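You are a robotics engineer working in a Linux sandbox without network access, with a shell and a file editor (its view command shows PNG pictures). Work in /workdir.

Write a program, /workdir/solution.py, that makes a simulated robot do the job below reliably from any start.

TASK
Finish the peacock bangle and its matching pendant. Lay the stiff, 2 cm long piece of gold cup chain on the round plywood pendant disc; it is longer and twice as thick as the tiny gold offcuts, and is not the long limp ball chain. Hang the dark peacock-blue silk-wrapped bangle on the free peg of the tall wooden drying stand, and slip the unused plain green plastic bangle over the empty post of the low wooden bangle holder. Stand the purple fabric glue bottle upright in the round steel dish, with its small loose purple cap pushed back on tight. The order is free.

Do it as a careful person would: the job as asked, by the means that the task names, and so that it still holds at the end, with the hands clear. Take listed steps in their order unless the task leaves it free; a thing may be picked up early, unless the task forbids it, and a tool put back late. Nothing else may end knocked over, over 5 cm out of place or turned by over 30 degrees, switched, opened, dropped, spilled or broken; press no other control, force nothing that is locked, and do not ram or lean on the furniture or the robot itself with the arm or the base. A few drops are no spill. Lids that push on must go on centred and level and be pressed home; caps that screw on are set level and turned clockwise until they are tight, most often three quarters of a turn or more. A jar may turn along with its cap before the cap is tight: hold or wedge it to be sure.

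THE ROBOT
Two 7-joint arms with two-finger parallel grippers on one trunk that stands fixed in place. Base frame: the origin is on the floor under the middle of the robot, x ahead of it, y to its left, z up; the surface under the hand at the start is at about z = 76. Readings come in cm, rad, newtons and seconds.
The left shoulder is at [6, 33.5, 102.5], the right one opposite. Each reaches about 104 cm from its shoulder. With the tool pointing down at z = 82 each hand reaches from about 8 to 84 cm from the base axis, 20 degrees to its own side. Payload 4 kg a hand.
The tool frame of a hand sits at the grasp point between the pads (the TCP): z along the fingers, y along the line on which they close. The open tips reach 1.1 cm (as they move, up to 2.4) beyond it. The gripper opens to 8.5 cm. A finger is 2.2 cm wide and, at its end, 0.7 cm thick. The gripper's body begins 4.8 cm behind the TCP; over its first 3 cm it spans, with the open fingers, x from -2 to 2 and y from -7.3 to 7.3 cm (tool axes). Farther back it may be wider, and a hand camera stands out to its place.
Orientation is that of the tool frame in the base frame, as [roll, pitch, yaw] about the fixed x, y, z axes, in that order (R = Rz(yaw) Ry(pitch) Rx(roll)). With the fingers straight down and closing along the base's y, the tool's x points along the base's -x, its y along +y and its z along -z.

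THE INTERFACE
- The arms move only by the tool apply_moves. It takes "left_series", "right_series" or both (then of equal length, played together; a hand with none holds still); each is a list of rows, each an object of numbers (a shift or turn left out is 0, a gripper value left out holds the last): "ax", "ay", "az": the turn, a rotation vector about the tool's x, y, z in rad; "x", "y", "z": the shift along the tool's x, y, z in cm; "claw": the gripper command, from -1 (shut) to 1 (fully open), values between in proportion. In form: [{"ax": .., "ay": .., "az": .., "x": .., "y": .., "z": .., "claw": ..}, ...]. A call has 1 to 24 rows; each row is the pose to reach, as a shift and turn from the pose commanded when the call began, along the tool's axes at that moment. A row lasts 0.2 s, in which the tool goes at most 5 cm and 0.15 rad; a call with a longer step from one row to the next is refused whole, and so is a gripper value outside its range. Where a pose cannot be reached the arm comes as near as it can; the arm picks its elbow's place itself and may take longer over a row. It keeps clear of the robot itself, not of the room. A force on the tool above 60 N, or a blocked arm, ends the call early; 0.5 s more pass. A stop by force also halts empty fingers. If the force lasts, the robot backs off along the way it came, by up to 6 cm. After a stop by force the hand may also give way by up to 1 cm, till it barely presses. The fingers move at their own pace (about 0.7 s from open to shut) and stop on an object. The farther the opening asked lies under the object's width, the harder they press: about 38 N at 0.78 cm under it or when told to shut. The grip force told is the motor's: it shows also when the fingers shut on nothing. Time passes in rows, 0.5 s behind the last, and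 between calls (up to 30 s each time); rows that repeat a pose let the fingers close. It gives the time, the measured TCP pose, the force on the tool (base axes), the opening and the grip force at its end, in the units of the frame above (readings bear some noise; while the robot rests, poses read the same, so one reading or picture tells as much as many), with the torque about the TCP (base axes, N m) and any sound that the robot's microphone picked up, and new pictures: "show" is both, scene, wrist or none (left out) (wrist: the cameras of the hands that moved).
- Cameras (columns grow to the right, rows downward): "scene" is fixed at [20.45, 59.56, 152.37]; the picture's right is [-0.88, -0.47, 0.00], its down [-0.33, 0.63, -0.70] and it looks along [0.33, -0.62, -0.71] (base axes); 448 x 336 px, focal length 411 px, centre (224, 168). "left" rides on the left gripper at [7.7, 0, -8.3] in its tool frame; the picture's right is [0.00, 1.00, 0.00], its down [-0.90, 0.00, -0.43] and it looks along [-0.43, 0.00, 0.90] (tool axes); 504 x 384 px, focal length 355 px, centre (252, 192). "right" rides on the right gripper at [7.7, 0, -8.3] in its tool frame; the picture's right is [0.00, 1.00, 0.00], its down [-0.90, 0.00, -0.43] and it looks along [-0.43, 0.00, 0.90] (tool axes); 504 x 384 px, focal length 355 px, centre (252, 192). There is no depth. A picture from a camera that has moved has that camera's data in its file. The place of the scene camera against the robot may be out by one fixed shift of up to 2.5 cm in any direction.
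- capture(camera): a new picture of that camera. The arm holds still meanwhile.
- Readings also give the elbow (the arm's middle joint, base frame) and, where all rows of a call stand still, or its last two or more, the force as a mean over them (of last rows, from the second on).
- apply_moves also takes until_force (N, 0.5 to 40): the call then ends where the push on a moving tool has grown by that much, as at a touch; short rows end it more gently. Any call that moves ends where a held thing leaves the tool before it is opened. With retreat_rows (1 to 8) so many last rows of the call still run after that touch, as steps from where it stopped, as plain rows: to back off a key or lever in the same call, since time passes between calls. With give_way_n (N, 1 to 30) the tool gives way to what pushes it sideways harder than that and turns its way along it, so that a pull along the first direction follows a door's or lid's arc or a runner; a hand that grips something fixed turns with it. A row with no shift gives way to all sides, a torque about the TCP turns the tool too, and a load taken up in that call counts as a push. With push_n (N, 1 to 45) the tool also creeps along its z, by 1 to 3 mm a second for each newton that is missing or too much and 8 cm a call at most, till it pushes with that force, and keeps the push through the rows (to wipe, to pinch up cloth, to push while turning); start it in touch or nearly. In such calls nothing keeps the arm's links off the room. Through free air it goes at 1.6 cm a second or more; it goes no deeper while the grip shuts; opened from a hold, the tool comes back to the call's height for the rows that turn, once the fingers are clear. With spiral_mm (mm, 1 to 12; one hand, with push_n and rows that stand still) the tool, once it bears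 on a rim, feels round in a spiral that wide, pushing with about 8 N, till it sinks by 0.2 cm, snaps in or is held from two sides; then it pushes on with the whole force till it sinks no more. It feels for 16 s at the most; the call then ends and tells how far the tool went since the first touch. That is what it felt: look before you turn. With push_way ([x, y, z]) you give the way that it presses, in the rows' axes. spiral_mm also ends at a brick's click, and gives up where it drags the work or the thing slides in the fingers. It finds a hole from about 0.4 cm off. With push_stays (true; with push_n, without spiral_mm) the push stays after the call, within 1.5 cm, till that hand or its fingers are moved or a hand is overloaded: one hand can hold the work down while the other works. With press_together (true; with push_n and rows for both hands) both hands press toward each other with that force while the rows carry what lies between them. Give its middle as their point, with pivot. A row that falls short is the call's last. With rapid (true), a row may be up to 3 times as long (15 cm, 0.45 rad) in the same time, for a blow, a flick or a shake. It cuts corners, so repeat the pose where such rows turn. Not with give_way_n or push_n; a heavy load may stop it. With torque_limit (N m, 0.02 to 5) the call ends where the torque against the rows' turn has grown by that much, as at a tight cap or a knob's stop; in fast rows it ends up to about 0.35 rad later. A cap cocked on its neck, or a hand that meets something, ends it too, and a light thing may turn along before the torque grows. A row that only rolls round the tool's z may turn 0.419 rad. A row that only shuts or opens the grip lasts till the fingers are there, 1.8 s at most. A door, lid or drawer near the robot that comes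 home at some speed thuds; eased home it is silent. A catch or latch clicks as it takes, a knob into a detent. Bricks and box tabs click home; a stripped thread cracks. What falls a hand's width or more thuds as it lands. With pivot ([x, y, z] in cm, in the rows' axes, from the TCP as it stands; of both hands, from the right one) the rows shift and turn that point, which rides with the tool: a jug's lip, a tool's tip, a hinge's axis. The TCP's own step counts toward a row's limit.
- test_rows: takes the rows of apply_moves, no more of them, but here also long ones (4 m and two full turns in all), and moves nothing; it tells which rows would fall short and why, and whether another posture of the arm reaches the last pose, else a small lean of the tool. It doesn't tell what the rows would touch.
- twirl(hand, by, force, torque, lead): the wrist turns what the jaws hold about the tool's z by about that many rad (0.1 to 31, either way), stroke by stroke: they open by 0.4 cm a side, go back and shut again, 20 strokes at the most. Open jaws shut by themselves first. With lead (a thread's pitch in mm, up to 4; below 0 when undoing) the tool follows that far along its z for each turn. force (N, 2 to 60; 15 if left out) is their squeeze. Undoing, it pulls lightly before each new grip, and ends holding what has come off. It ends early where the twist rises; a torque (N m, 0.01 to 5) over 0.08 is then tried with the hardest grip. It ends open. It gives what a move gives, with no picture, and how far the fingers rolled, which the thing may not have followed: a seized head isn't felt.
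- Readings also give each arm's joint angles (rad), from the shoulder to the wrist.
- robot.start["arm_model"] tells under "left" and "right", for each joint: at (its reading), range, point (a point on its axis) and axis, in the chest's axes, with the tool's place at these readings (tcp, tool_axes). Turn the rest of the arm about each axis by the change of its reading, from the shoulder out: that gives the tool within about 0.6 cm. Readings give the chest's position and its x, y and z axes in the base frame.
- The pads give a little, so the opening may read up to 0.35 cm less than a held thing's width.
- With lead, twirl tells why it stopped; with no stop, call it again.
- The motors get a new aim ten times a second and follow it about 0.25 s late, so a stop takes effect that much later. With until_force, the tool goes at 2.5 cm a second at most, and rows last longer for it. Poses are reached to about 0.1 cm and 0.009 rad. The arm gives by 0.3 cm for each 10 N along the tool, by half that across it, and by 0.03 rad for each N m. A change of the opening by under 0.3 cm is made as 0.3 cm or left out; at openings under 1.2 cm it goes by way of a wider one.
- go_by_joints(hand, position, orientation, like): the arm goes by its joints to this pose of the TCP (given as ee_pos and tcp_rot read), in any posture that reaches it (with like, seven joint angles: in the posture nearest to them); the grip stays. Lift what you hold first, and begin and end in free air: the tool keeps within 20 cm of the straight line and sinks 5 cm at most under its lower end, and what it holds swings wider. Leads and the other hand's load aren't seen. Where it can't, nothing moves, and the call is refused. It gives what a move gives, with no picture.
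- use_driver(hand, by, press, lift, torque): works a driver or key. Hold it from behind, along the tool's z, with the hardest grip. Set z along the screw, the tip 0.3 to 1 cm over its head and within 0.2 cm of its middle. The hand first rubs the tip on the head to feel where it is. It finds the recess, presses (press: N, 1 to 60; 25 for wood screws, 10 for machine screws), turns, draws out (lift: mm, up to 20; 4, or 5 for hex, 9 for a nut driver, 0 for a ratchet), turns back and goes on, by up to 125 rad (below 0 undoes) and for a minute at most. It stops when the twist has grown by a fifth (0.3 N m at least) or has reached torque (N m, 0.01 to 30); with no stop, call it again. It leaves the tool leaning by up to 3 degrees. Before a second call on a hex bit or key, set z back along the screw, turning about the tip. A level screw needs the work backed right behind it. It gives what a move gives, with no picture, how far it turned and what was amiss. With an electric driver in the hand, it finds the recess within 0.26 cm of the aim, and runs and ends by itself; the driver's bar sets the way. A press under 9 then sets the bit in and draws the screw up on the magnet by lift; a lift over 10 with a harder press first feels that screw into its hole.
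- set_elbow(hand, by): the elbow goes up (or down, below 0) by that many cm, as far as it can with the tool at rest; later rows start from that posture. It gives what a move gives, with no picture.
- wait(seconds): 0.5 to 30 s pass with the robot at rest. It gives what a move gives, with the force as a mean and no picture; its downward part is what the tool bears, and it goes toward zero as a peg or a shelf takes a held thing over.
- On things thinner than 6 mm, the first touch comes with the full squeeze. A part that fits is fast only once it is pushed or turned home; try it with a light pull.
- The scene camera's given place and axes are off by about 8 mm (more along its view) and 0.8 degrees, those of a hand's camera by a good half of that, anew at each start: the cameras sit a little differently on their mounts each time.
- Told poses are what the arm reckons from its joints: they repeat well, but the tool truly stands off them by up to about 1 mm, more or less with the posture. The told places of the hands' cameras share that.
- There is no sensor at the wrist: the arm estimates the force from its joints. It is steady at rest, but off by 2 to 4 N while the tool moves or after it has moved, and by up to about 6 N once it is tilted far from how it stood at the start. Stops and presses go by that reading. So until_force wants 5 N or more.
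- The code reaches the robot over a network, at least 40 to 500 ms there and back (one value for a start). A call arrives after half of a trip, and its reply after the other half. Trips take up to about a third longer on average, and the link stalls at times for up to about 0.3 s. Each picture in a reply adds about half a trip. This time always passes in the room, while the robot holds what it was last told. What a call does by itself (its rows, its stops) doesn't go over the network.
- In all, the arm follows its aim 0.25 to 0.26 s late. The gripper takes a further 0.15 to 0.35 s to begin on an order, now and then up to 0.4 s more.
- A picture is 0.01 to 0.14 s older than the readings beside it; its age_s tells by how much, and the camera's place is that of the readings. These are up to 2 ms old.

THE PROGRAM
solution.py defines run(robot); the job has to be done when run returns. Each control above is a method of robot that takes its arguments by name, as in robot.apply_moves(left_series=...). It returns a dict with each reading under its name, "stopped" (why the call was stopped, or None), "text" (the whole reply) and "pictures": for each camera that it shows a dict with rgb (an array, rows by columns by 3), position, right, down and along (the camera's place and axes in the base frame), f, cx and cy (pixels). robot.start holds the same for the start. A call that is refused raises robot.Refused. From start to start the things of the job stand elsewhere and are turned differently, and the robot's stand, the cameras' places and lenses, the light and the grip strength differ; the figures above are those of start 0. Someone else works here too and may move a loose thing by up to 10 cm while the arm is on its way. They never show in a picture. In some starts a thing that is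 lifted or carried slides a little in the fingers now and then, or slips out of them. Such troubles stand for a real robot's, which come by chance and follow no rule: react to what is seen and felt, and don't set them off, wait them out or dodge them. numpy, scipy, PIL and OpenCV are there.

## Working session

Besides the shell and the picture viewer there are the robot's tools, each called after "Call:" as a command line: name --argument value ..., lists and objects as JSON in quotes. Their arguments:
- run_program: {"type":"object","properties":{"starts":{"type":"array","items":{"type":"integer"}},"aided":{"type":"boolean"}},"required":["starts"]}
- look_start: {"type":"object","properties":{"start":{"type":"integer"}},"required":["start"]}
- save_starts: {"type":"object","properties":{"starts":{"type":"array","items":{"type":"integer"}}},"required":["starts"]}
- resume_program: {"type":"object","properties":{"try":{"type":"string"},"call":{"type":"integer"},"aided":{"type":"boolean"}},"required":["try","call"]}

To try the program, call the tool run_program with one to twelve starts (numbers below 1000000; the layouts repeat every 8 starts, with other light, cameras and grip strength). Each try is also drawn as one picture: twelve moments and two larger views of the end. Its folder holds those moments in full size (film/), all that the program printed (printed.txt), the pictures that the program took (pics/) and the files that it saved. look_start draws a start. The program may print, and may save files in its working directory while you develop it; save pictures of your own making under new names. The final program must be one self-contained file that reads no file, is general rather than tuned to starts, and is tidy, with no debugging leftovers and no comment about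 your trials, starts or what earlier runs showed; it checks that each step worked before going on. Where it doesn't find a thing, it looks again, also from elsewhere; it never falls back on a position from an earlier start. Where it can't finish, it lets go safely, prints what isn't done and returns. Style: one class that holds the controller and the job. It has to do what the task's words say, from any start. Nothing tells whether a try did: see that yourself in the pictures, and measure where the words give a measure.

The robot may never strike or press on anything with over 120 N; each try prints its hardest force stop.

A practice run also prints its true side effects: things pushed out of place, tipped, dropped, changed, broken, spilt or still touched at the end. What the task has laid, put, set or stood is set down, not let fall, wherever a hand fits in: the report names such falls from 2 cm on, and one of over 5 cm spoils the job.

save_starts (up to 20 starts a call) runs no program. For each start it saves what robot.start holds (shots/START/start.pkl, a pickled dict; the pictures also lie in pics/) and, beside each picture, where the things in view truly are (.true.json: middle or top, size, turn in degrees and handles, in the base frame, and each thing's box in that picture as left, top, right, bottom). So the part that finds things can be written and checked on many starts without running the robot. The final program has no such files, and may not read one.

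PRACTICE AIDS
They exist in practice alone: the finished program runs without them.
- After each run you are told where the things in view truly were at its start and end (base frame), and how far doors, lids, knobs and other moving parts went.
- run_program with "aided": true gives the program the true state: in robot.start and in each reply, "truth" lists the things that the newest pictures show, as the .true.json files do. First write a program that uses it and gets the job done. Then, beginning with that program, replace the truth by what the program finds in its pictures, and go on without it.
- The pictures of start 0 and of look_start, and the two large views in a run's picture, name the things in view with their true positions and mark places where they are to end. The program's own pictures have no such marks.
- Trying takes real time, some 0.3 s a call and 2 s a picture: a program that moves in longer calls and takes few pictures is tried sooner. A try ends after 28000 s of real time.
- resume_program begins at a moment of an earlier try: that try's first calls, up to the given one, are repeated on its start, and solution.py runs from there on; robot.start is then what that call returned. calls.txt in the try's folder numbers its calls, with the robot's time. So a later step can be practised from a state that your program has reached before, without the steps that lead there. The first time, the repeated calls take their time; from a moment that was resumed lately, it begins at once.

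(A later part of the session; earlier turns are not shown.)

```bash
cd /workdir; cat src/4_plan.py src/5_move.py
```

```text
    # -------------------------------------------------------------------------------- planning

    def posture(self, hand, tool):
        """The arm for a tool pose with its elbow at the highest, and how near its limits it is."""
        arm = self.arms[hand]
        wrist = tool[:3, 3] - arm.hand * tool[:3, 2]
        span = wrist - arm.shoulder
        stretch = np.linalg.norm(span)
        length = np.clip(stretch, 15, arm.upper + arm.fore - 0.01)
        lift = np.arccos((arm.upper ** 2 + length ** 2 - arm.fore ** 2) / (2 * arm.upper * length))
        bend = np.arccos((length ** 2 - arm.upper ** 2 - arm.fore ** 2) / (2 * arm.upper * arm.fore))
        azimuth, pitch = np.arctan2(span[1], span[0]), np.arccos(span[2] / stretch) - lift
        upper_arm = turn(UP * azimuth) @ turn(LEFT * pitch)
        rest = (upper_arm @ turn(LEFT * bend)).T @ tool[:3, :3] * [-1, -1, 1]
        fifth = wrapped(2 * np.arctan2(rest[1, 2], rest[0, 2])) / 2
        sixth = np.arctan2(rest[0, 2] * np.cos(fifth) + rest[1, 2] * np.sin(fifth), rest[2, 2])
        twist = np.arctan2(rest[1, 0] - rest[0, 1], rest[0, 0] + rest[1, 1])
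        seventh = wrapped(twist - fifth)
        nearness = ramp(np.array([stretch, stretch, abs(sixth), max(abs(twist), abs(seventh))]),
                        np.array([68, 31, 1.7, 2.4]), np.array([72.9, 26, 1.98, 2.9]))
        strain = 2 * nearness @ nearness + 0.06 * twist ** 2 + 0.3 * abs(np.sin(fifth) * sixth)
        side = SIDE[hand]                                    # the right arm is a mirror image
        return Record(joints=[-side * azimuth, pitch, 0, bend, side * fifth, sixth, side * seventh],
                      twist=twist, azimuth=azimuth, span=span, stretch=stretch, wrist=wrist,
                      elbow=arm.shoulder + arm.upper * upper_arm[:, 2],
                      strain=strain if nearness.max() < 1 else np.inf)

    def obstacles(self, but=None, arm=None):
        """Points on all that lies on the table, and on an arm if one is named."""
        clouds = [carried(pose, THINGS[name].points)
                  for name, pose in self.places.items() if name != but]
        if arm:
            clouds.append(skin(self.arm_parts(arm, 2), 2.5))
            if self.held and self.held.hand == arm:
                clouds.append(carried(self.known()[self.held.name], THINGS[self.held.name].points))
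        return np.concatenate([self.clutter] + clouds)

    def crowding(self, hand, tool, boxes, points, extra=0.0):
        """The cost of how near hand and arm come to obstacles and table; TOUCH or more if they hit."""
        room = boxes.room + extra
        local = (points - tool[:3, 3]) @ tool[:3, :3]
        bulk = boxes.half + (boxes.radius + room)[:, None]
        local = local[((local > (boxes.middle - bulk).min(axis=0))
                       & (local < (boxes.middle + bulk).max(axis=0))).all(axis=1)]
        beyond = np.maximum(abs(local[:, None] - boxes.middle) - boxes.half, 0)
        gaps = np.sqrt((beyond ** 2).sum(axis=2).min(axis=0, initial=1e4))
        heights = tool[2, 3] + boxes.middle @ tool[2, :3] - boxes.half @ abs(tool[2, :3])
        finger_tips = boxes.room < 1                         # these may go down to the table
        gaps = np.minimum(gaps, np.where(finger_tips, 100, heights - self.table)) - boxes.radius
        posture = self.posture(hand, tool)
        high = points[points[:, 2] > min(posture.wrist[2], posture.elbow[2]) - 10]
        links = [from_segment(high, posture.elbow, end).min(initial=100) - LINK_RADIUS
                 for end in (posture.wrist, self.arms[hand].shoulder)]
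        gaps, room = np.append(gaps, links), np.append(room, [3 + extra] * 2)
        short = np.clip(1 - gaps / room, 0, 1)
        return 2 * short @ short + np.where(room - extra < 1, TOUCH / 5, TOUCH) @ (gaps < 0.05)

    def cheapest(self, hand, options, trouble):
        """The best of some (cost, tool pose) options, counting strain and a further trouble."""
        best = Record(cost=TOUCH, tool=None)
        rated = [(cost + self.posture(hand, tool).strain, tool) for cost, tool in options]
        for cost, tool in sorted(rated, key=lambda option: option[0]):
            if cost >= best.cost:
                break
            cost += trouble(tool)
            if cost < best.cost:
                best = Record(cost=cost, tool=tool)
        return best

    def grasps(self, name, angle, flipped):
        """Tool poses all round a thing's axis that put the pads on it."""
        pose, rule = self.places[name], HANDLING[name]
        axes = pose[:3, :3]
        if name in BANGLES and axes[2, 2] < 0:
            axes = axes * [1, -1, -1]
        if name != 'chain':
            axes = axes @ turn(UP * np.arctan2(axes[2, 1], axes[2, 0] + 1e-9))
        underside = carried(pose, THINGS[name].corners)[:, 2].min()
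        for spin in np.arange(24) * np.pi / 12:
            tool = axes @ leaning(spin, angle * DEGREE, flipped)
            askew = abs(np.sin(spin)) if name == 'chain' else 0     # it turns into line when gripped
            if tool[2, 2] > -0.1 or abs(tool[2, 1]) > 0.2 or askew > 0.6:
                continue
            corner = carried(pose, rule.contact * UP) - rule.sink * UP
            corner[2] = max(corner[2], underside + rule.floor + abs(tool[2, 1]) * rule.opening / 2)
            to_tip = PAD_HALF_WIDTH * np.clip(tool[2, 0] / 0.5, -1, 1) * tool[:, 0]
            place = corner + to_tip - tip_reach(rule.squeeze or rule.width) * tool[:, 2]
            place[2] += PAD_HALF_WIDTH * abs(tool[2, 0]) - to_tip[2]
            cost = 10 * askew ** 2 + 10 * abs(tool[2, 1])
            if name == 'green' and len(self.threads):        # these are tipped off under the hand
                side = self.threads.mean(axis=0) - pose[:3, 3]
                cost += 3 * (np.linalg.norm(side[:2]) + side @ axes @ turn(UP * spin)[:, 0])
            yield cost, frame(tool, place)

    def grip_of(self, name, tool):
        """A thing's pose in a tool that closes on it: centred, and square to the pads."""
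        pose = np.linalg.inv(tool) @ self.places[name]
        axis = pose[:3, 2] * [1, 0, 1] / np.hypot(pose[0, 2], pose[2, 2])
        if name in BANGLES and axis[2] > 0:
            axis = -axis
        return frame(np.column_stack([np.cross(LEFT, axis), LEFT, axis]), pose[:3, 3] * [1, 0, 1])

    def goal(self, name):
        """Where a thing is to end, its axis there, its way in and the stations on that way."""
        pose, run_up = self.places[DESTINATIONS[name]], HANDLING[name].run_up
        if name == 'peacock':
            hanging = PEG_TIP + 4 * AHEAD - (BANGLE_BORE - PEG_RADIUS - 0.2) * UP
            return Record(place=carried(pose, hanging), axis=-pose[:3, 0], way=pose[:3, 0],
                          stations=[1.6 * UP - run_up * pose[:3, 0], 1.6 * UP], above=9 * UP)
        place = {'bottle': DISH_FLOOR * UP, 'cap': CAP_SEAT * UP, 'green': POST_FOOT + 0.6 * UP,
                 'chain': DISC_TOP * UP}[name]
        return Record(place=carried(pose, place), axis=pose[:3, 2], way=-pose[:3, 2],
                      stations=[run_up * pose[:3, 2], pose[:3, 2]], above=0 * UP)

    def free_spot(self, name):
        """A goal on the bare table where both hands reach it."""
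        points = self.obstacles(but=name)[:, :2]
        spots = block(np.arange(48, 72, 2), np.arange(-14, 15, 2), [self.table])
        room = np.array([np.linalg.norm(points - spot[:2], axis=1).min() for spot in spots])
        spot = spots[np.argmax(np.minimum(room, 10) - 0.1 * np.hypot(*(spots[:, :2] - [58, 0]).T))]
        return Record(place=spot - THINGS[name].corners[:, 2].min() * UP, axis=UP, way=-UP,
                      stations=[5 * UP, UP], above=0 * UP)

    def settled(self, name):
        """The pose to which a thing sinks and rights itself when it is let go at its goal."""
        goal, pose = self.goal(name), self.places[name]
        axis = goal.axis * np.sign(goal.axis @ pose[:3, 2])
        return frame(turn(swing(pose[:3, 2], axis)) @ pose[:3, :3], [*pose[:2, 3], goal.place[2]])

    def at_goal(self, name):
        known = self.known()
        if name not in known or DESTINATIONS[name] not in known:
            return False
        goal, pose = self.goal(name), known[name]
        offset, alike = pose[:3, 3] - goal.place, pose[:3, 2] @ goal.axis
        errors = (np.linalg.norm(np.cross(offset, goal.way)), abs(offset @ goal.way),
                  np.arccos(np.clip(abs(alike) if name in BANGLES else alike, -1, 1)) / DEGREE)
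        return all(np.less(errors, HANDLING[name].limits))

    def best_placing(self, name, hand, grip, goal, points, like=None):
        """The tool pose that puts a held thing at a goal, turned about its axis as suits best."""
        boxes, options = hand_boxes(HANDLING[name].opening), []
        points = np.concatenate([points, self.arms[OTHER[hand]].parked])
        for nod, spin in itertools.product(HANDLING[name].nods, np.arange(24) * np.pi / 12):
            axes = turn(swing(UP, goal.axis)) @ turn(UP * spin) @ turn(LEFT * nod * DEGREE)
            tool = frame(axes, goal.place) @ np.linalg.inv(grip)
            change = 0 if like is None else 2 * min(apart(like, tool)[1], 0.6)
            options.append((abs(nod) / 40 + 4 * abs(tool[2, 1]) + change, tool))

        def trouble(tool):
            shifts = goal.stations + [goal.stations[0] + goal.above]
            stations = [shifted(tool, by) for by in shifts] + [drawn_back(tool, STAND_OFF)]
            return (self.crowding(hand, tool, boxes, points)
                    + max(self.crowding(hand, pose, boxes, points)
                          + self.posture(hand, pose).strain / 2 for pose in stations))

        return self.cheapest(hand, options, trouble)

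    def plan(self, name, goal):
        """The hand and the grasp with which a thing is best taken to a goal, or None."""
        rule, plans = HANDLING[name], []
        everything, others = self.obstacles(), self.obstacles(but=name)
        wide, shut = hand_boxes(rule.opening), hand_boxes(rule.width)
        for hand, (rank, angle), flipped in itertools.product(HANDS, enumerate(rule.angles),
                                                              (False, True)):
            def trouble(tool):
                hover = drawn_back(tool, STAND_OFF)
                return (max(self.crowding(hand, tool, wide, everything),
                            self.crowding(hand, tool, shut, others),
                            self.crowding(hand, drawn_back(tool, 3), wide, everything),
                            self.crowding(hand, hover, wide, everything))
                        + self.posture(hand, hover).strain / 2)

            doubts = [(cost + self.doubt(hand, tool), tool)
                      for cost, tool in self.grasps(name, angle, flipped)]
            grasp = self.cheapest(hand, doubts, trouble)
            if grasp.tool is not None:
                placing = self.best_placing(name, hand, self.grip_of(name, grasp.tool), goal, others)
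                plans.append(Record(hand=hand, grasp=grasp.tool,
                                    cost=grasp.cost + placing.cost + 0.3 * rank ** 1.5))
        best = min(plans, key=lambda plan: plan.cost, default=None)
        return best if best and best.cost < TOUCH else None

    def doubt(self, hand, tool):
        """A cost for a grasp much like one that has failed."""
        return 2 * sum(failed.hand == hand and (np.array(apart(failed.grasp, tool)) < (2, 0.4)).all()
                       for failed in self.failed)

    def vantage(self, hand, target, distance, wishes):
        """A tool pose whose camera has a clear sight of a point, near one of some directions."""
        points, boxes, options = self.obstacles(arm=OTHER[hand]), hand_boxes(FULL_OPENING), []
        for heading, slope, farther, flipped in itertools.product(
                np.arange(24) * np.pi / 12, (20, 35, 50, 70, 90), (1, 1.3, 1.7), (False, True)):
            sight = leaning(heading, (90 - slope) * DEGREE)[:, 2]
            axes = leaning(heading, (90 - slope + (-20 if flipped else 20)) * DEGREE, flipped)
            eye = target - distance * farther * sight
            options.append((6 * (1 - max(np.dot(wishes, sight))) + 2 * farther + 0.3 * flipped,
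                            frame(axes, eye - axes @ CAMERA_PLACE)))
        beside = points[np.linalg.norm(points - target, axis=1) > 7]

        def trouble(tool):
            gap = from_segment(beside, carried(tool, CAMERA_PLACE), target).min(initial=100)
            return self.crowding(hand, tool, boxes, points, 2) + 4 * ramp(gap, 3, 1)

        return self.cheapest(hand, options, trouble).tool

    # ---------------------------------------------------------------------------------- moving

    def rows(self, hand, poses):
        """Poses as rows from where the tool is; a turn goes on smoothly past half a circle."""
        from_tool, rows, last = np.linalg.inv(self.tool(hand)), [], np.zeros(3)
        for step in from_tool @ np.array(poses):
            vector = turn_vector(step[:3, :3])
            if np.linalg.norm(vector - last) > np.pi:
                vector *= 1 - 2 * np.pi / np.linalg.norm(vector)
            last = vector
            rows.append(dict(zip(('x', 'y', 'z', 'ax', 'ay', 'az'),
                                 map(float, [*step[:3, 3], *vector]))))
        return rows

    def follow(self, hand, stations, stride=3.5, **options):
        """Move straight from station to station. Returns why it stopped, or None."""
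        stations = [self.tool(hand)] + list(stations)
        poses = [pose for leg in zip(stations, stations[1:]) for pose in between(*leg, stride)]
        for first in range(0, len(poses), 21):
            batch = poses[first:first + 21]
            lead = between(self.tool(hand), batch[0], 4.5)
            if len(lead) > 2:
                raise Setback('the arm did not follow')
            batch = lead + batch[1:] + batch[-1:] * (2 if first + 21 >= len(poses) else 0)
            reply = self.call('apply_moves', **{hand + '_series': self.rows(hand, batch)}, **options)
            if reply['stopped']:
                return reply['stopped']
        return None

    def move(self, hand, stations, **options):
        """Move where nothing is to be touched, and make sure of arriving."""
        stopped = self.follow(hand, stations, **options)
        if stopped:
            raise Setback(f'the {hand} hand was stopped: {stopped}')
        distance, angle = apart(self.tool(hand), stations[-1])
        if distance > 1 or angle > 0.08:
            raise Setback(f'the {hand} hand fell short')

    def feel(self, hand, tool, force=5, stride=0.3):
        """Go towards a pose until something is touched. Returns how far short of it that was."""
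        self.follow(hand, [tool], stride, until_force=force)
        return apart(self.tool(hand), tool)[0]

    def set_opening(self, hand, *openings):
        rows = [{'claw': float(2 * opening / FULL_OPENING - 1)} for opening in openings]
        self.call('apply_moves', **{hand + '_series': rows})

    def within_reach(self, hand, tool, most=71.5):
        posture = self.posture(hand, tool)
        return shifted(tool, posture.span * (np.clip(posture.stretch, 26, most) / posture.stretch - 1))

    def crossing(self, hand, goal, level):
        """Poses at one height from over the tool to over a goal, rolling as the wrist allows."""
        ends = self.tool(hand), goal
        here, there = (self.posture(hand, pose) for pose in ends)
        swings = np.array([swing(-UP, pose[:3, 2]) for pose in ends])
        spins = [np.arctan2(*(turn(-vector) @ pose[:3, 0])[1::-1])
                 for vector, pose in zip(swings, ends)]
        joints = self.state[hand + '_joint angles']
        roll = there.azimuth - here.azimuth - there.twist + SIDE[hand] * (joints[4] + joints[6])
        roll += wrapped(spins[1] - spins[0] - roll)
        shift, lean = goal[:3, 3] - ends[0][:3, 3], swings[1] - swings[0]
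        count = int(max(np.hypot(*shift[:2]) / 3, (abs(roll) + np.linalg.norm(lean)) / 0.115)) + 2
        most = max(71.5, here.stretch, there.stretch)
        return [self.within_reach(hand, frame(
            turn(swings[0] + share * lean) @ leaning(spins[0] + share * roll, 0),
            [*(ends[0][:2, 3] + share * shift[:2]), level]), most)
            for share in np.linspace(0, 1, count)]

    def travel(self, hand, goal):
        """Take the tool to a pose: up, across as low as leaves room to all things, and down."""
        start, points = self.tool(hand), self.obstacles(arm=OTHER[hand])
        boxes = hand_boxes(self.opening(hand))
        if self.held and self.held.hand == hand:
            boxes = hand_boxes(self.opening(hand),
                               carried(self.held.grip, THINGS[self.held.name].corners))
        routes = []
        for rise in range(0, 31, 3):
            across = self.crossing(hand, goal, max(start[2, 3], goal[2, 3]) + rise)
            upright = between(start, across[0])[1:] + between(across[-1], goal)[:-1]
            cost = max(self.crowding(hand, pose, boxes, points, 2) for pose in across)
            cost += TOUCH * any(self.crowding(hand, pose, boxes, points) >= TOUCH for pose in upright)
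            cost += 3 * any(np.isinf(self.posture(hand, pose).strain) for pose in across)
            routes.append((cost + 0.02 * rise, across))
            if cost < 0.1:
                break
        cost, route = min(routes, key=lambda option: option[0])
        if cost >= TOUCH:
            raise Setback(f'the {hand} hand has no free way')
        samples = [route[i] for i in sorted({*np.linspace(0, len(route) - 1, 23).astype(int)})]
        verdict = self.call('test_rows', **{hand + '_series': self.rows(hand, samples + [goal])})
        if 'fall short' in verdict['text']:
            first, *_, last = self.crossing(hand, goal, max(route[0][2, 3], self.table + 36))
            self.follow(hand, [first])
            self.call('go_by_joints', hand=hand, position=last[:3, 3].tolist(),
                      orientation=Rotation.from_matrix(last[:3, :3]).as_euler('xyz').tolist(),
                      like=[float(angle) for angle in self.posture(hand, last).joints])
        else:
            self.move(hand, route)
        self.raise_elbow(hand)
        if apart(self.tool(hand), goal)[0] > 0.3:
            self.move(hand, [goal])

    def raise_elbow(self, hand):
        """Bring an elbow that has sagged back to where the plans assume it."""
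        sag = self.posture(hand, self.tool(hand)).elbow[2] - self.state[hand + '_elbow'][2]
        if sag > 3:
            self.call('set_elbow', hand=hand, by=float(sag))

    def park(self, hand):
        """Take a hand out to its side, high above the table."""
        pose = frame(leaning(SIDE[hand] * 30 * DEGREE, 20 * DEGREE),
                     [42, SIDE[hand] * 56, self.table + 36])
        if apart(self.tool(hand), pose)[0] > 2:
            self.travel(hand, pose)
```

```bash
cd /workdir; cat src/6_job.py
```

```text
    # --------------------------------------------------------------------------------- looking

    def face(self, hand, target, distance, wishes):
        """Point a hand's camera at a target, if it can get there. Returns whether it did."""
        tool = self.vantage(hand, target, distance, wishes)
        try:
            if tool is not None:
                self.travel(hand, tool)
        except self.robot.Refused:
            return False
        return tool is not None

    def look_round(self, target, distance, count):
        """Pictures of a point from above, slanting from several sides, by a free hand."""
        hand = OTHER[self.held.hand] if self.held else min(
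            HANDS, key=lambda h: np.linalg.norm(self.arms[h].shoulder - target))
        if not self.held:
            self.park(OTHER[hand])
        self.set_opening(hand, FULL_OPENING)
        ahead = np.arctan2(*(target - self.arms[hand].shoulder)[1::-1])
        return [self.capture(hand) for side in (-1.1, 1.1, np.pi)[:count]
                if self.face(hand, target, distance, [leaning(ahead + side, 25 * DEGREE)[:, 2]])]

    def loose_things(self):
        return [name for name in THINGS if not (self.held and name == self.held.name)
                and not (self.capped and name == 'cap')]

    def survey(self):
        """Picture the whole table, each time from other places, and find all things on it."""
        first = self.surveys == 0
        views = [self.as_view(hand, self.robot.start['pictures'][hand]) for hand in HANDS if first]
        self.surveys += 1
        for hand in HANDS:
            self.park(hand)
        for hand in HANDS:
            self.set_opening(hand, FULL_OPENING)
            for x, y, z, heading, tilt in SURVEY + self.random.uniform(-5, 5, 5) * (not first):
                axes = leaning(SIDE[hand] * heading * DEGREE, tilt * DEGREE)
                eye = [x, SIDE[hand] * y, z + self.table - TABLE_HEIGHT]
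                self.travel(hand, self.within_reach(hand, frame(axes, eye - axes @ CAMERA_PLACE)))
                views.append(self.capture(hand))
            self.park(hand)
        if first:
            self.calibrate(views)
        for name in self.loose_things():
            if name not in self.places or not self.confirm(name, views):
                self.search(name, views)
        self.map_clutter(views)

    def lose(self, name):
        """Note that a thing is no longer where it was believed to be."""
        self.last_seen[name] = carried(self.known()[name], THINGS[name].middle)
        self.places.pop(name, None)
        if self.held and self.held.name == name:
            self.held = None

    def find(self, name):
        """Look for a thing round the place where it was last, and then all over the table."""
        if name not in self.places and name in self.last_seen:
            views = self.look_round(np.append(self.last_seen[name][:2], self.table + 4), 38, 3)
            gone = [other for other in self.loose_things() if other in self.places
                    and self.is_gone(other, views)]
            for other in gone:
                self.lose(other)
            for missing in [name] + gone:
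                self.search(missing, views)
        if name not in self.places and not self.held and self.surveys < 5:
            self.survey()
        if name not in self.places:
            raise Setback(f'the {THINGS[name].title} is not to be found')

    def is_gone(self, name, views, visible=0.6):
        """Whether some views show a thing's place well, but not the thing."""
        fit = self.fit(name, self.places[name], views, RESTING)
        return fit.visible > visible and fit.match < THINGS[name].least_match

    def feels_held(self):
        hand = self.held.hand
        return self.opening(hand) > 0.2 and self.state[hand + '_grasp_force'] > 1

    def measure_grip(self, views):
        """See how the held thing sits in the fingers."""
        name, hand = self.held.name, self.held.hand
        rule, tool = HANDLING[name], self.tool(hand)
        if not self.feels_held():
            raise Setback('it is not in the fingers')
        if name == 'chain':                                  # the pads hide it
            return
        squashed = np.diag([1, self.opening(hand) / rule.width if rule.squeeze else 1, 1, 1])
        fit = self.plainest_fit(name, tool @ self.held.grip @ squashed, views,
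                                (SLID, SLID_AND_TURNED), tool[:3, :3])
        if fit.match > 0.3:
            self.held.grip = np.linalg.inv(tool) @ fit.pose @ np.linalg.inv(squashed)

    # ----------------------------------------------------------------------------------- steps

    def pick(self, name, plan):
        """Take a thing, making sure by eye that it is there, first from afar and then close by."""
        hand, rule = plan.hand, HANDLING[name]
        in_thing = np.linalg.inv(self.places[name]) @ plan.grasp
        self.park(OTHER[hand])
        self.set_opening(hand, rule.opening)
        self.travel(hand, drawn_back(plan.grasp, STAND_OFF))
        self.look_at(name, hand)
        grasp = self.places[name] @ in_thing
        self.way_out = hand, [self.tool(hand)]
        self.move(hand, [drawn_back(grasp, 5)])
        if self.feel(hand, grasp, force=10, stride=0.5) > 0.4:
            self.failed.append(plan)
            raise Setback('the fingers met something')
        self.look_at(name, hand)
        self.move(hand, [self.places[name] @ in_thing])
        if name == 'chain':                                  # it is pinched right on its ground
            self.feel(hand, shifted(self.tool(hand), -UP), stride=0.2)
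        gently = name in BANGLES and not (name == 'green' and self.snags)  # a jolt may free a thread
        self.set_opening(hand, *(rule.width + CREEP if gently else ()), rule.squeeze)
        self.held = Record(name=name, hand=hand, grip=self.grip_of(name, self.tool(hand)), tries=0)
        del self.places[name]
        slack = self.opening(hand) - (rule.squeeze or rule.width)
        if not (self.feels_held() and -min(0.9, 0.4 * rule.width) < slack < 0.6):
            self.failed.append(plan)
            self.release()
            self.lose(name)
            raise Setback('the fingers did not close on it')
        self.way_out = None

    def lift(self):
        """Raise the held thing a little; the green bangle must leave behind what lay across it."""
        name, hand = self.held.name, self.held.hand
        if name == 'green' and len(self.threads):
            self.shed_threads()
        self.move(hand, [self.within_reach(hand, shifted(self.tool(hand), 4 * UP), 72.9)], stride=1.5)
        if not self.feels_held():
            raise Setback('it did not come along')
        if name == 'green' and self.snags < 3:
            views = [self.capture(hand)]
            self.measure_grip(views)
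            if len(self.threads_on(self.known()[name], views, 0.45, height=0.2)):
                self.snags += 1
                self.set_down()
                raise Setback('a thread hangs on it')

    def shed_threads(self):
        """Tip the bangle just over its place, so that the threads on it slide off and stay there."""
        hand, spot = self.held.hand, self.threads.mean(axis=0)
        level, points = self.tool(hand), self.obstacles()
        in_tool = carried(np.linalg.inv(level), spot)
        boxes = hand_boxes(self.opening(hand), carried(self.held.grip, THINGS['green'].corners))
        stations = []
        for angle in np.linspace(0, 84 * DEGREE - np.arccos(-level[2, 2]), 6):
            axes = level[:3, :3] @ turn(LEFT * np.copysign(angle, level[2, 0]))
            poses = [frame(axes, spot + rise * UP - axes @ in_tool) for rise in np.arange(0.5, 8, 0.5)]
            costs = [0.2 * i + self.crowding(hand, pose, boxes, points) for i, pose in enumerate(poses)]
            if min(costs) >= TOUCH:
                break
            stations.append(poses[np.argmin(costs)])
        self.follow(hand, stations, stride=0.7)
        self.call('wait', seconds=2)
        self.move(hand, stations[:0:-1] + [shifted(level, 2 * UP)], stride=1)

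    def look_at(self, name, hand):
        """Make sure with a hand's camera that a thing is still where it was."""
        before, view = self.places[name], self.capture(hand)
        if not self.confirm(name, [view]):
            self.lose(name)
            raise Setback('it is not where it was')
        if name == 'green' and not len(self.threads):
            self.threads = self.threads_on(self.places[name], [view], 0.25)
        middles = [carried(pose, THINGS[name].middle) for pose in (before, self.places[name])]
        if np.linalg.norm(middles[1] - middles[0]) > 1:
            raise Setback('it has moved')

    def watch(self, target):
        """Bring the free hand to where it sees a point from beside the holding one."""
        hand = OTHER[self.held.hand]
        across = np.cross(self.tool(self.held.hand)[:3, 2] + 0.01 * AHEAD, UP)
        across *= 0.87 / np.linalg.norm(across)
        self.set_opening(hand, FULL_OPENING)
        self.face(hand, target, 22, [across - 0.5 * UP, -across - 0.5 * UP])

    def eyes(self, name):
        """Pictures of the held thing; where it takes care, the free hand watches too."""
        hands = HANDS if name in WATCHED else [self.held.hand]
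        return [self.capture(hand) for hand in hands]

    def line_up(self, name):
        """Bring the held thing to the start of its run-up. Returns the tool's pose at the goal."""
        hand, destination = self.held.hand, DESTINATIONS[name]
        in_sight = False
        for _ in range(8):
            self.find(destination)
            goal = self.goal(name)
            tool = self.best_placing(name, hand, self.held.grip, goal, self.obstacles(),
                                     self.tool(hand) if in_sight else None).tool
            if tool is None or not self.is_due(name):
                self.set_aside()
                raise Setback('it cannot be put in its place like this')
            start = shifted(tool, goal.stations[0])
            distance, angle = apart(self.tool(hand), start)
            if in_sight and distance < goal.above[2] + 3 and angle < 0.4:
                over = shifted(start, max(0, self.tool(hand)[2, 3] - start[2, 3]) * UP)
                self.move(hand, [over, start])
                if distance < HANDLING[name].play and angle < 0.15:
                    return tool
            else:
                self.park(OTHER[hand])
                self.travel(hand, shifted(start, goal.above))
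                if name in WATCHED:
                    self.watch(carried(self.known()[name], THINGS[name].middle) + goal.way)
            views = self.eyes(name)
            self.measure_grip(views)
            in_sight = self.confirm(destination, views)
            if not in_sight:
                self.lose(destination)
        raise Setback('it could not be lined up')

    def bring_in(self, name, tool, goal):
        """Move the held thing along its run-up until it rests."""
        hand = self.held.hand
        near = shifted(tool, goal.stations[-1])
        self.way_out = hand, [near, self.tool(hand)]
        if self.feel(hand, near, force=8, stride=0.5) > 0.4:
            self.way_out = hand, self.way_out[1][1:]
            raise Setback('it met something on its way in')
        beyond = 0 if name in BANGLES else 1                 # a bangle gives way and is not felt
        self.feel(hand, shifted(tool, beyond * goal.way), stride=0.2)

    def press_cap(self):
        """Push the cap down the nozzle bit by bit, keeping it in line, until it has snapped on."""
        hand, way = self.held.hand, self.goal('cap').way
        start, pushed, drift = self.tool(hand)[:3, 3], np.zeros(3), np.zeros(3)
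        for _ in range(14):
            step = 0.2 * way - drift + (drift @ way) * way
            self.follow(hand, [shifted(self.tool(hand), step)])
            pushed, drift = pushed + step, self.tool(hand)[:3, 3] - start
            if -way @ self.state[hand + '_ft_force'] > (15 if self.capped else 25):
                break
        self.follow(hand, [shifted(self.tool(hand), drift - pushed)])       # the wrist unbends
        if not self.capped:
            raise Setback('it did not snap on')

    def release(self):
        """Let go and draw the hand back."""
        name, hand = self.held.name, self.held.hand
        self.places[name] = self.known()[name]
        self.held = None
        self.set_opening(hand, HANDLING[name].opening)
        self.way_out = hand, [self.within_reach(hand, drawn_back(self.tool(hand), STAND_OFF), 72.9)]
        self.move(*self.way_out, stride=2)
        self.way_out = None

    def put(self, name):
        """Put the held thing in its place, let go and see where it has ended."""
        hand, destination = self.held.hand, DESTINATIONS[name]
        self.bring_in(name, self.line_up(name), self.goal(name))
        views = self.eyes(name)
        if not self.confirm(destination, views) and self.is_gone(destination, views, 0.15):
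            self.lose(destination)
            raise Setback(f'the {THINGS[destination].title} has gone')
        if name != 'cap':                                    # too little of the cap shows now
            self.measure_grip(views)
        if not self.at_goal(name):
            raise Setback('it is not over its place')
        if name == 'cap':
            self.press_cap()
        self.release()
        self.call('wait', seconds=1)
        views = [self.capture(h) for h in (HANDS if name in WATCHED else [hand])]
        self.places[name] = self.settled(name)
        if name == 'cap':
            self.capped = not self.is_gone(name, views, 0.3)
        spreads = (RESTING, LOOSE) if name == 'bottle' else (RESTING,)      # only it can stay aslant
        if name == 'cap' or not self.confirm(name, views, spreads):
            self.lose(name)

    def set_aside(self):
        """Set the held thing down on a free spot of the table."""
        name, hand = self.held.name, self.held.hand
        goal = self.free_spot(name)
        tool = self.best_placing(name, hand, self.held.grip, goal, self.obstacles()).tool
        if tool is None:
            raise Setback('there is no place to set it down')
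        self.park(OTHER[hand])
        self.travel(hand, shifted(tool, goal.stations[0]))
        self.set_down()

    def set_down(self):
        """Lower the held thing until it rests, and let go."""
        name, hand = self.held.name, self.held.hand
        underside = carried(self.known()[name], THINGS[name].corners)[:, 2].min()
        self.feel(hand, shifted(self.tool(hand), (self.table - underside - 0.6) * UP))
        self.release()
        self.lose(name)

    def recover(self):
        """Back off after a setback, and find out whether the load is still in the fingers."""
        self.call('wait', seconds=1)
        if self.held and self.held.name == 'cap' and self.capped:
            self.release()
            self.lose('cap')
        if self.held and not self.feels_held():
            self.lose(self.held.name)
        if self.way_out:
            (hand, stations), self.way_out = self.way_out, None
            self.follow(hand, stations, stride=1.5)

    def is_done(self, name):
        return self.capped if name == 'cap' else name in self.places and self.at_goal(name)

    def is_due(self, name):
        return not self.is_done(name) and (name != 'cap' or self.is_done('bottle'))

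    def advance(self, name):
        """Take a thing from wherever it is to its place, or first to where that is possible."""
        if not self.held:
            self.find(DESTINATIONS[name])
            self.find(name)
            if not self.is_due(name):
                return
            plan = self.plan(name, self.goal(name))
            direct = plan is not None
            plan = plan or self.plan(name, self.free_spot(name))
            if plan is None:
                self.lose(name)
                raise Setback('no hand can get at it')
            self.pick(name, plan)
            self.lift()
            if not direct:
                self.set_aside()
                return
        self.held.tries += 1
        if self.held.tries > 3:                              # it is taken with a fresh grip
            self.set_aside()
        else:
            self.put(name)

    def inspect(self, name):
        """Look again at a thing that was put earlier."""
        views = self.look_round(carried(self.places[name], THINGS[name].middle), 30, 1)
        if self.is_gone(name, views):
            self.lose(name)

    def attempt(self, title, step, *arguments):
        """Run a step, and back off if it meets with a setback. Returns whether it went through."""
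        try:
            step(*arguments)
            return True
        except (Setback, self.robot.Refused) as trouble:
            print(f'{title}: {trouble}')
        if step != self.recover:
            self.attempt('backing off', self.recover)
        return False

    def work(self):
        any(self.attempt('survey', self.survey) for _ in range(3))
        for _ in range(3):
            for name in DESTINATIONS:
                for _ in range(7):
                    if self.is_due(name):
                        self.attempt(THINGS[name].title, self.advance, name)
                for step in (self.set_aside, self.set_aside, self.set_down):
                    if self.held:
                        self.attempt('letting go', step)
            for name in filter(self.is_done, EXPOSED):
                self.attempt('inspection', self.inspect, name)
            if all(map(self.is_done, DESTINATIONS)):
                break
        for hand in HANDS:
            any(self.attempt('parking', self.park, hand) for _ in range(2))
        undone = [THINGS[name].title for name in DESTINATIONS if not self.is_done(name)]
        print('Not done: ' + ', '.join(undone) if undone else 'The job is done.')


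def run(robot):
    BangleJob(robot).work()
```

```bash
cd /workdir; cat src/dev.py src/resume.py; cat tools/ed.py tools/lg.sh tools/sum.sh; cat exp/ld.py; ls runs | tail -20
```

```text
# ------------------------------------------------------------------ development wrapper (not shipped)
import pickle, time, traceback, os


class Dev(BangleJob):
    def __init__(self, robot):
        self.out = open('log.txt', 'w', buffering=1); self.n = 0; self.nfit = 0; self.depth = 0; self.quiet = 0; self.pics = []
        os.makedirs('fits', exist_ok=True)
        super().__init__(robot)

    def note(self, *a):
        print('%3d %5.0f' % (self.n, self.state.get('time_s', 0)), *a, file=self.out)

    def call(self, control, **kw):
        self.n += 1
        try:
            r = super().call(control, **kw)
        except self.robot.Refused as e:
            self.note('REFUSED', control, e); raise
        h = 'left' if 'left_series' in kw else 'right' if 'right_series' in kw else kw.get('hand')
        txt = [l for l in r['text'].split('\n') if any(k in l for k in ('heard', 'reach', 'short', 'stop', 'block', 'left the', 'slip'))]
        if control == 'test_rows':
            if 'fall short' in r['text']: self.note('TEST', h, r['text'][:330].replace('\n', ' '))
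        elif h:
            T = self.tool(h); z = T[:3, 2]; rows = kw.get(h + '_series', [])
            opts = {k: v for k, v in kw.items() if k in ('until_force', 'push_n')}
            self.note('  .' if control == 'apply_moves' else control, h[0], len(rows), opts or '', T[:3, 3].round(2), 'hd%.0f t%.0f%s' % (np.degrees(np.arctan2(z[1], z[0])), np.degrees(np.arccos(-z[2])), 'f' * int(T[2, 0] < -0.02)),
                      'w%.2f g%.1f' % (self.state[h + '_opening'], self.state[h + '_grasp_force']), 'F', np.round(self.state[h + '_ft_force']).astype(int), 'q', np.round(self.state[h + '_joint angles'], 1), 'e%.0f' % self.state[h + '_elbow'][2], 'STOP ' + str(r['stopped']) if r['stopped'] else '', ' | '.join(t for t in txt if 'stop' not in t)[:200])
        elif txt: self.note(control, txt)
        return r

    def as_view(self, hand, picture):
        v = super().as_view(hand, picture); v.n = self.n
        self.pics.append(dict(n=self.n, hand=hand, pic={k: a for k, a in picture.items() if k != 'rgb'}, png=cv2.imencode('.png', picture['rgb'])[1],
                              state={k: a for k, a in self.state.items() if k not in ('pictures', 'text', 'arm_model', 'truth')}, places=dict(self.places), held=self.held and Record(**vars(self.held))))
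        return v

    def search(self, name, views):
        self.quiet += 1; ok = super().search(name, views); self.quiet -= 1
        if ok:
            f = self.fit(name, self.places[name], views, (0,) * 6)
        else: self.note('SEARCH', name, 'not found')
        return ok

    def fit(self, name, pose, views, spread, axes=np.eye(3)):
        f = super().fit(name, pose, views, spread, axes)
        if not self.quiet:
            m = THINGS[name].middle; d = (carried(f.pose, m) - carried(pose, m)) @ axes
            ang = np.degrees(np.arccos(np.clip(f.pose[:3, 2] @ pose[:3, 2] / np.linalg.norm(pose[:3, 2]) / np.linalg.norm(f.pose[:3, 2]), -1, 1)))
            self.note('FIT', name, 'slid' if spread is SLID else 'turned' if spread is SLID_AND_TURNED else '', carried(f.pose, m).round(2), 'ax', f.pose[:3, 2 if THINGS[name].round_when_upright else 0].round(2), 'd', d.round(2), '%.0fdeg m%.2f v%.2f c%.2f' % (ang, f.match, f.visible, f.cluttered))
            if len(views) <= 3:
                for v in views:
                    im = v.rgb[..., ::-1].copy()
                    for P, col in ((pose, (0, 0, 255)), (f.pose, (0, 255, 255))):
                        c = self.cover(v, [carried(P, p) for _, p in THINGS[name].parts]).astype(np.uint8)
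                        cv2.drawContours(im, cv2.findContours(c, cv2.RETR_LIST, cv2.CHAIN_APPROX_NONE)[0], -1, col, 1)
                    cv2.imwrite('fits/%03d_%s_%s.jpg' % (v.n, name, v.hand[0]), im)
        return f

    def calibrate(self, views):
        super().calibrate(views); self.note('CAL table %.2f' % self.table)

    def plan(self, name, goal):
        p = super().plan(name, goal); self.note('PLAN', name, p and (p.hand, round(p.cost, 1))); return p

    def attempt(self, title, step, *a):
        if step == self.recover: return super().attempt(title, step, *a)
        def logged(*b):
            try: step(*b)
            except Exception as e:
                self.note('SETBACK', title, e); raise
        return super().attempt(title, logged, *a)


for _m in ('pick', 'lift', 'put', 'release', 'set_aside', 'survey', 'look_round', 'bring_in', 'inspect', 'shed_threads', 'press_cap'):
    def _wrap(self, *a, _m=_m, **k):
        self.note('==', _m, a[0] if a and isinstance(a[0], str) else ''); return getattr(BangleJob, _m)(self, *a, **k)
    if hasattr(BangleJob, _m): setattr(Dev, _m, _wrap)


def run(robot):
    np.set_printoptions(precision=2, suppress=True, linewidth=200)
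    job = Dev(robot)
    try:
        job.work()
    finally:
        job.note('END cpu %.0f' % time.process_time())
        pickle.dump(dict(pics=job.pics, start=robot.start, world=(job.clutter, job.table, job.mounts, job.gains)), open('dev.pkl', 'wb'))


def revive(robot, run, n):
    """A Dev job with the knowledge that a logged try had at (or just before) its call n."""
    np.set_printoptions(precision=2, suppress=True, linewidth=200)
    import glob
    d = pickle.load(open(glob.glob('/workdir/runs/%s*/dev.pkl' % run)[0], 'rb'))
    now = dict(robot.start)

    class R:
        start = d['start']
        def __getattr__(s, k): return getattr(robot, k)
    j = Dev(R()); j.clutter, j.table, j.mounts, j.gains = d['world']
    p = [p for p in d['pics'] if p['n'] <= n][-1]
    j.state.update(p['state']); j.state.update(now); j.places = dict(p['places']); j.held = p['held']; j.surveys = 1; j.n = n
    return j


def finish(j):
    pickle.dump(dict(pics=j.pics, start=j.robot.start, world=(j.clutter, j.table, j.mounts, j.gains)), open('dev.pkl', 'wb'))
import glob
def rep(old,new,count=1):
    hits=[f for f in sorted(glob.glob('/workdir/src/*.py')) if old in open(f).read()]
    assert len(hits)==1,(hits,old[:60])
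    s=open(hits[0]).read(); assert s.count(old)==count,(s.count(old),old[:60])
    open(hits[0],'w').write(s.replace(old,new))
def method(name,new):
    """replace a whole method of the class"""
    import re
    for f in sorted(glob.glob('/workdir/src/[0-9]*.py')):
        s=open(f).read(); m=re.search(r'^    def %s\(.*?(?=^    def |^    @|^    # ---|^def |\Z)'%name,s,re.S|re.M)
        if m:
            tail=m.group(0)[len(m.group(0).rstrip('\n')):]
            open(f,'w').write(s[:m.start()]+(new.strip('\n')+tail if new.strip() else '')+s[m.end():]); return
    raise KeyError(name)
#!/bin/bash
# lg.sh RUN [from [to]] : condensed log ; V=1 shows moves too
f=$(ls -d /workdir/runs/$1*/ | head -1)log.txt
awk -v a=${2:-0} -v b=${3:-99999} -v V=${V:-0} '$1>=a && $1<=b && (V==1 || $3!="." || /STOP|heard|short/)' $f | sed 's/np.float64//; s/<run_path>.//; s/stopped in row \([0-9]*\) ([a-z]* hand): the force on the tool changed by as much as was asked.*/r\1 touch/; s/  */ /g; s/\[ /[/g; s/ \]/]/g' | cut -c1-${W:-170}
#!/bin/bash
# sum.sh PREFIX : one line per try with picks, setbacks and odd events
for d in /workdir/runs/$1*/; do f=${d}log.txt
echo "$(basename $d): calls $(tail -1 $f | awk '{print $1}') picks: $(grep -o '== pick [a-z]*' $f | awk '{printf "%s ",substr($3,1,3)}')| rounds $(grep -c '== look_round' $f) surveys $(grep -c '== survey' $f) joints $(grep -c go_by_joints $f) $(grep CAL $f | awk '{print $5}')"
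grep -h "SETBACK\|REFUSED\|SEARCH\|left the tool\|blocked\|thud\|crack" $f | sed 's/  */ /g; s/\[ /[/g; s/ q \[[^]]*\]//; s/; the commanded.*//' | cut -c1-150 | head -${N:-8} | sed 's/^/     /'
done
from off import *
def load(run):
    d=pickle.load(open(glob.glob('/workdir/runs/%s*/dev.pkl'%run)[0],'rb'))
    j=BangleJob(types.SimpleNamespace(start=d['start'],Refused=RuntimeError))
    j.clutter,j.table,j.mounts,j.gains=d['world']; j.pics=d['pics']
    return j
def at(j,n,hand=None):
    p=[p for p in j.pics if p['n']==n and hand in (None,p['hand'])][0]
    j.state.update(p['state']); j.places=dict(p['places']); j.held=p['held'] and Record(**vars(p['held']))
    return j.as_view(p['hand'],dict(p['pic'],rgb=cv2.imdecode(p['png'],1)))
def crop(j,v,pt,half,size=500):
    s=carried(j.projector(v),np.array([pt]))[0]; c=s[:2]/s[2]; k=size/2/(half*v.lens[0,0]/s[2])
    return cv2.warpAffine(v.rgb[...,::-1],np.array([[k,0,size/2-k*c[0]],[0,k,size/2-k*c[1]]]),(size,size),flags=cv2.INTER_CUBIC)
019_start21
019_start22
019_start9
020_start12
021_start24
021_start25
021_start26
021_start27
021_start28
021_start29
021_start30
021_start31
022_start26
023_start25
024_start28
025_start28
026_start28
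027_start27
028_start25
029_start31
```

```bash
cd /workdir; N=40 tools/sum.sh 021
```

```text
021_start24: calls 249 picks: bot cap gre pea cha | rounds 2 surveys 1 joints 0 76.05
021_start25: calls 246 picks: bot cap gre pea cha | rounds 2 surveys 1 joints 0 76.02
021_start26: calls 770 picks: bot cap gre pea cha | rounds 26 surveys 5 joints 1 75.90
     228 369 . l 14 {'until_force': 8} [45.25 12.4 84.11] hd-157 t0 w0.00 g25.2 F [0 1 0] e135 STOP stopped in row 4 (left hand): the held thing left the t
     228 369 SETBACK cup chain it met something on its way in
     242 392 SEARCH chain not found
     306 470 SEARCH green not found
     306 470 SETBACK cup chain no hand can get at it
     319 489 SETBACK cup chain no hand can get at it
     331 503 SETBACK cup chain no hand can get at it
     342 515 SETBACK cup chain no hand can get at it
     354 529 SETBACK cup chain no hand can get at it
     365 541 SETBACK cup chain no hand can get at it
     444 646 SEARCH green not found
     444 646 SETBACK green bangle the green bangle is not to be found
     511 732 SEARCH green not found
     511 732 SETBACK green bangle the green bangle is not to be found
     577 812 SEARCH chain not found
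     589 830 SETBACK cup chain no hand can get at it
     601 844 SETBACK cup chain no hand can get at it
     612 856 SETBACK cup chain no hand can get at it
     624 870 SETBACK cup chain no hand can get at it
     635 882 SETBACK cup chain no hand can get at it
     647 896 SETBACK cup chain no hand can get at it
     658 908 SETBACK cup chain no hand can get at it
     685 948 SETBACK cup chain no hand can get at it
     697 963 SETBACK cup chain no hand can get at it
     708 975 SETBACK cup chain no hand can get at it
     720 989 SETBACK cup chain no hand can get at it
     731 1001 SETBACK cup chain no hand can get at it
     743 1015 SETBACK cup chain no hand can get at it
     754 1027 SETBACK cup chain no hand can get at it
021_start27: calls 1227 picks: bot cap gre pea pea pea pea pea pea cha cha cha cha cha cha cha cha cha cha cha cha cha cha cha cha cha cha | rounds 49 surveys 5 joints 2 75.99
     118 186 . r 22 [68.98 -8.03 98.92] hd7 t55 w0.00 g24.5 F [-1 0 3] e139 STOP stopped in row 13 (right hand): the held thing left the tool
     118 186 SETBACK glue cap the right hand was stopped: stopped in row 13 (right hand): the held thing left the tool
     131 209 SETBACK glue cap no hand can get at it
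     147 236 SETBACK glue cap no hand can get at it
     159 254 SETBACK glue cap no hand can get at it
     171 272 SETBACK glue cap no hand can get at it
     183 290 SETBACK glue cap no hand can get at it
     195 308 SETBACK glue cap no hand can get at it
     241 402 SETBACK peacock bangle the fingers did not close on it
     267 447 . l 21 [66.02 3.42 101.43] hd-39 t47 w4.74 g0.0 F [1 0 0] e139 STOP stopped in row 13 (left hand): the held thing left the tool
     267 447 SETBACK peacock bangle the left hand was stopped: stopped in row 13 (left hand): the held thing left the tool
     291 483 SETBACK peacock bangle the fingers did not close on it
     320 533 SETBACK peacock bangle the fingers did not close on it
     353 595 SETBACK peacock bangle the fingers did not close on it
     414 702 . l 14 {'until_force': 8} [47.8 13.82 79.97] hd-52 t0 w0.00 g24.6 F [1 0 1] e133 STOP stopped in row 12 (left hand): the held thing left the t
     416 704 SETBACK cup chain it is not in the fingers
     429 726 SEARCH chain not found
     494 804 SEARCH chain not found
     494 804 SETBACK cup chain the cup chain is not to be found
     508 831 SEARCH chain not found
     576 918 SEARCH chain not found
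     576 918 SETBACK cup chain the cup chain is not to be found
     591 948 SEARCH chain not found
     657 1027 SEARCH chain not found
     657 1027 SETBACK cup chain the cup chain is not to be found
     671 1052 SEARCH chain not found
     742 1145 SETBACK cup chain it has moved
     750 1154 SETBACK cup chain it is not where it was
     767 1178 SETBACK cup chain it is not where it was
     781 1199 SETBACK glue cap no hand can get at it
     797 1225 SETBACK glue cap no hand can get at it
     809 1243 SETBACK glue cap no hand can get at it
     821 1261 SETBACK glue cap no hand can get at it
     833 1278 SETBACK glue cap no hand can get at it
     845 1296 SETBACK glue cap no hand can get at it
     857 1314 SETBACK glue cap no hand can get at it
     874 1339 SETBACK cup chain it is not where it was
     893 1366 SETBACK cup chain it is not where it was
     913 1394 SETBACK cup chain it is not where it was
     930 1419 SETBACK cup chain it is not where it was
021_start28: calls 987 picks: bot cap gre pea pea pea pea pea pea pea cha pea pea pea pea pea pea pea cha cha cha cha cha cha cha pea pea pea pea pea pea pea cha cha cha cha cha cha cha | rounds 34 surveys 1 joints 0 76.02
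     198 396 SETBACK peacock bangle the fingers did not close on it
     222 445 SETBACK peacock bangle the fingers did not close on it
     246 493 SETBACK peacock bangle the fingers did not close on it
     271 547 SETBACK peacock bangle the fingers did not close on it
     296 597 SETBACK peacock bangle the fingers did not close on it
     322 654 SETBACK peacock bangle the fingers did not close on it
     348 710 . l 21 [57.97 -2.3 101.83] hd-8 t38 w4.76 g0.1 F [-1 1 -1] e140 STOP stopped in row 17 (left hand): the held thing left the tool
     348 710 SETBACK peacock bangle the left hand was stopped: stopped in row 17 (left hand): the held thing left the tool
     407 833 SETBACK peacock bangle the fingers did not close on it
     432 886 SETBACK peacock bangle the fingers did not close on it
     457 937 SETBACK peacock bangle the fingers did not close on it
     486 1000 SETBACK peacock bangle the fingers did not close on it
     517 1072 SETBACK peacock bangle the fingers did not close on it
     547 1136 SETBACK peacock bangle the fingers did not close on it
     572 1190 SETBACK peacock bangle the fingers did not close on it
     578 1202 SETBACK cup chain it is not where it was
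     595 1238 SETBACK cup chain it has moved
     600 1246 SETBACK cup chain it has moved
     605 1253 SETBACK cup chain it is not where it was
     624 1292 SETBACK cup chain it is not where it was
     640 1321 SETBACK cup chain it is not where it was
     656 1350 SETBACK cup chain it is not where it was
     693 1429 SETBACK peacock bangle the fingers did not close on it
     718 1481 SETBACK peacock bangle the fingers did not close on it
     743 1532 SETBACK peacock bangle the fingers did not close on it
     769 1588 SETBACK peacock bangle the fingers did not close on it
     801 1661 SETBACK peacock bangle the fingers did not close on it
     831 1727 SETBACK peacock bangle the fingers did not close on it
     857 1780 . l 21 [59.02 2.46 113.38] hd-105 t43f w4.76 g0.0 F [-2 0 -2] e134 STOP stopped in row 10 (left hand): the held thing left the tool
     857 1780 SETBACK peacock bangle the left hand was stopped: stopped in row 10 (left hand): the held thing left the tool
     875 1814 SETBACK cup chain it is not where it was
     891 1843 SETBACK cup chain it is not where it was
     907 1873 SETBACK cup chain it is not where it was
     923 1902 SETBACK cup chain it is not where it was
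     939 1933 SETBACK cup chain it is not where it was
     958 1967 SETBACK cup chain it is not where it was
     975 2000 SETBACK cup chain it is not where it was
021_start29: calls 397 picks: bot cap gre pea pea pea pea pea pea cha cha | rounds 8 surveys 1 joints 0 76.04
     196 321 SETBACK peacock bangle the fingers did not close on it
     221 361 SETBACK peacock bangle the fingers did not close on it
     245 399 SETBACK peacock bangle the fingers did not close on it
     271 444 SETBACK peacock bangle the fingers did not close on it
     297 490 SETBACK peacock bangle the fingers did not close on it
     345 573 SETBACK cup chain it is not where it was
021_start30: calls 284 picks: bot cap gre pea cha cha | rounds 3 surveys 1 joints 1 76.02
     227 434 . r 8 [52.11 3.73 85.58] hd-128 t0 w0.00 g23.3 F [-1 -2 -1] e130 STOP stopped in row 5 (right hand): the held thing left the tool
     227 434 SETBACK cup chain the right hand was stopped: stopped in row 5 (right hand): the held thing left the tool
021_start31: calls 251 picks: bot cap gre pea cha | rounds 2 surveys 1 joints 0 75.99
```

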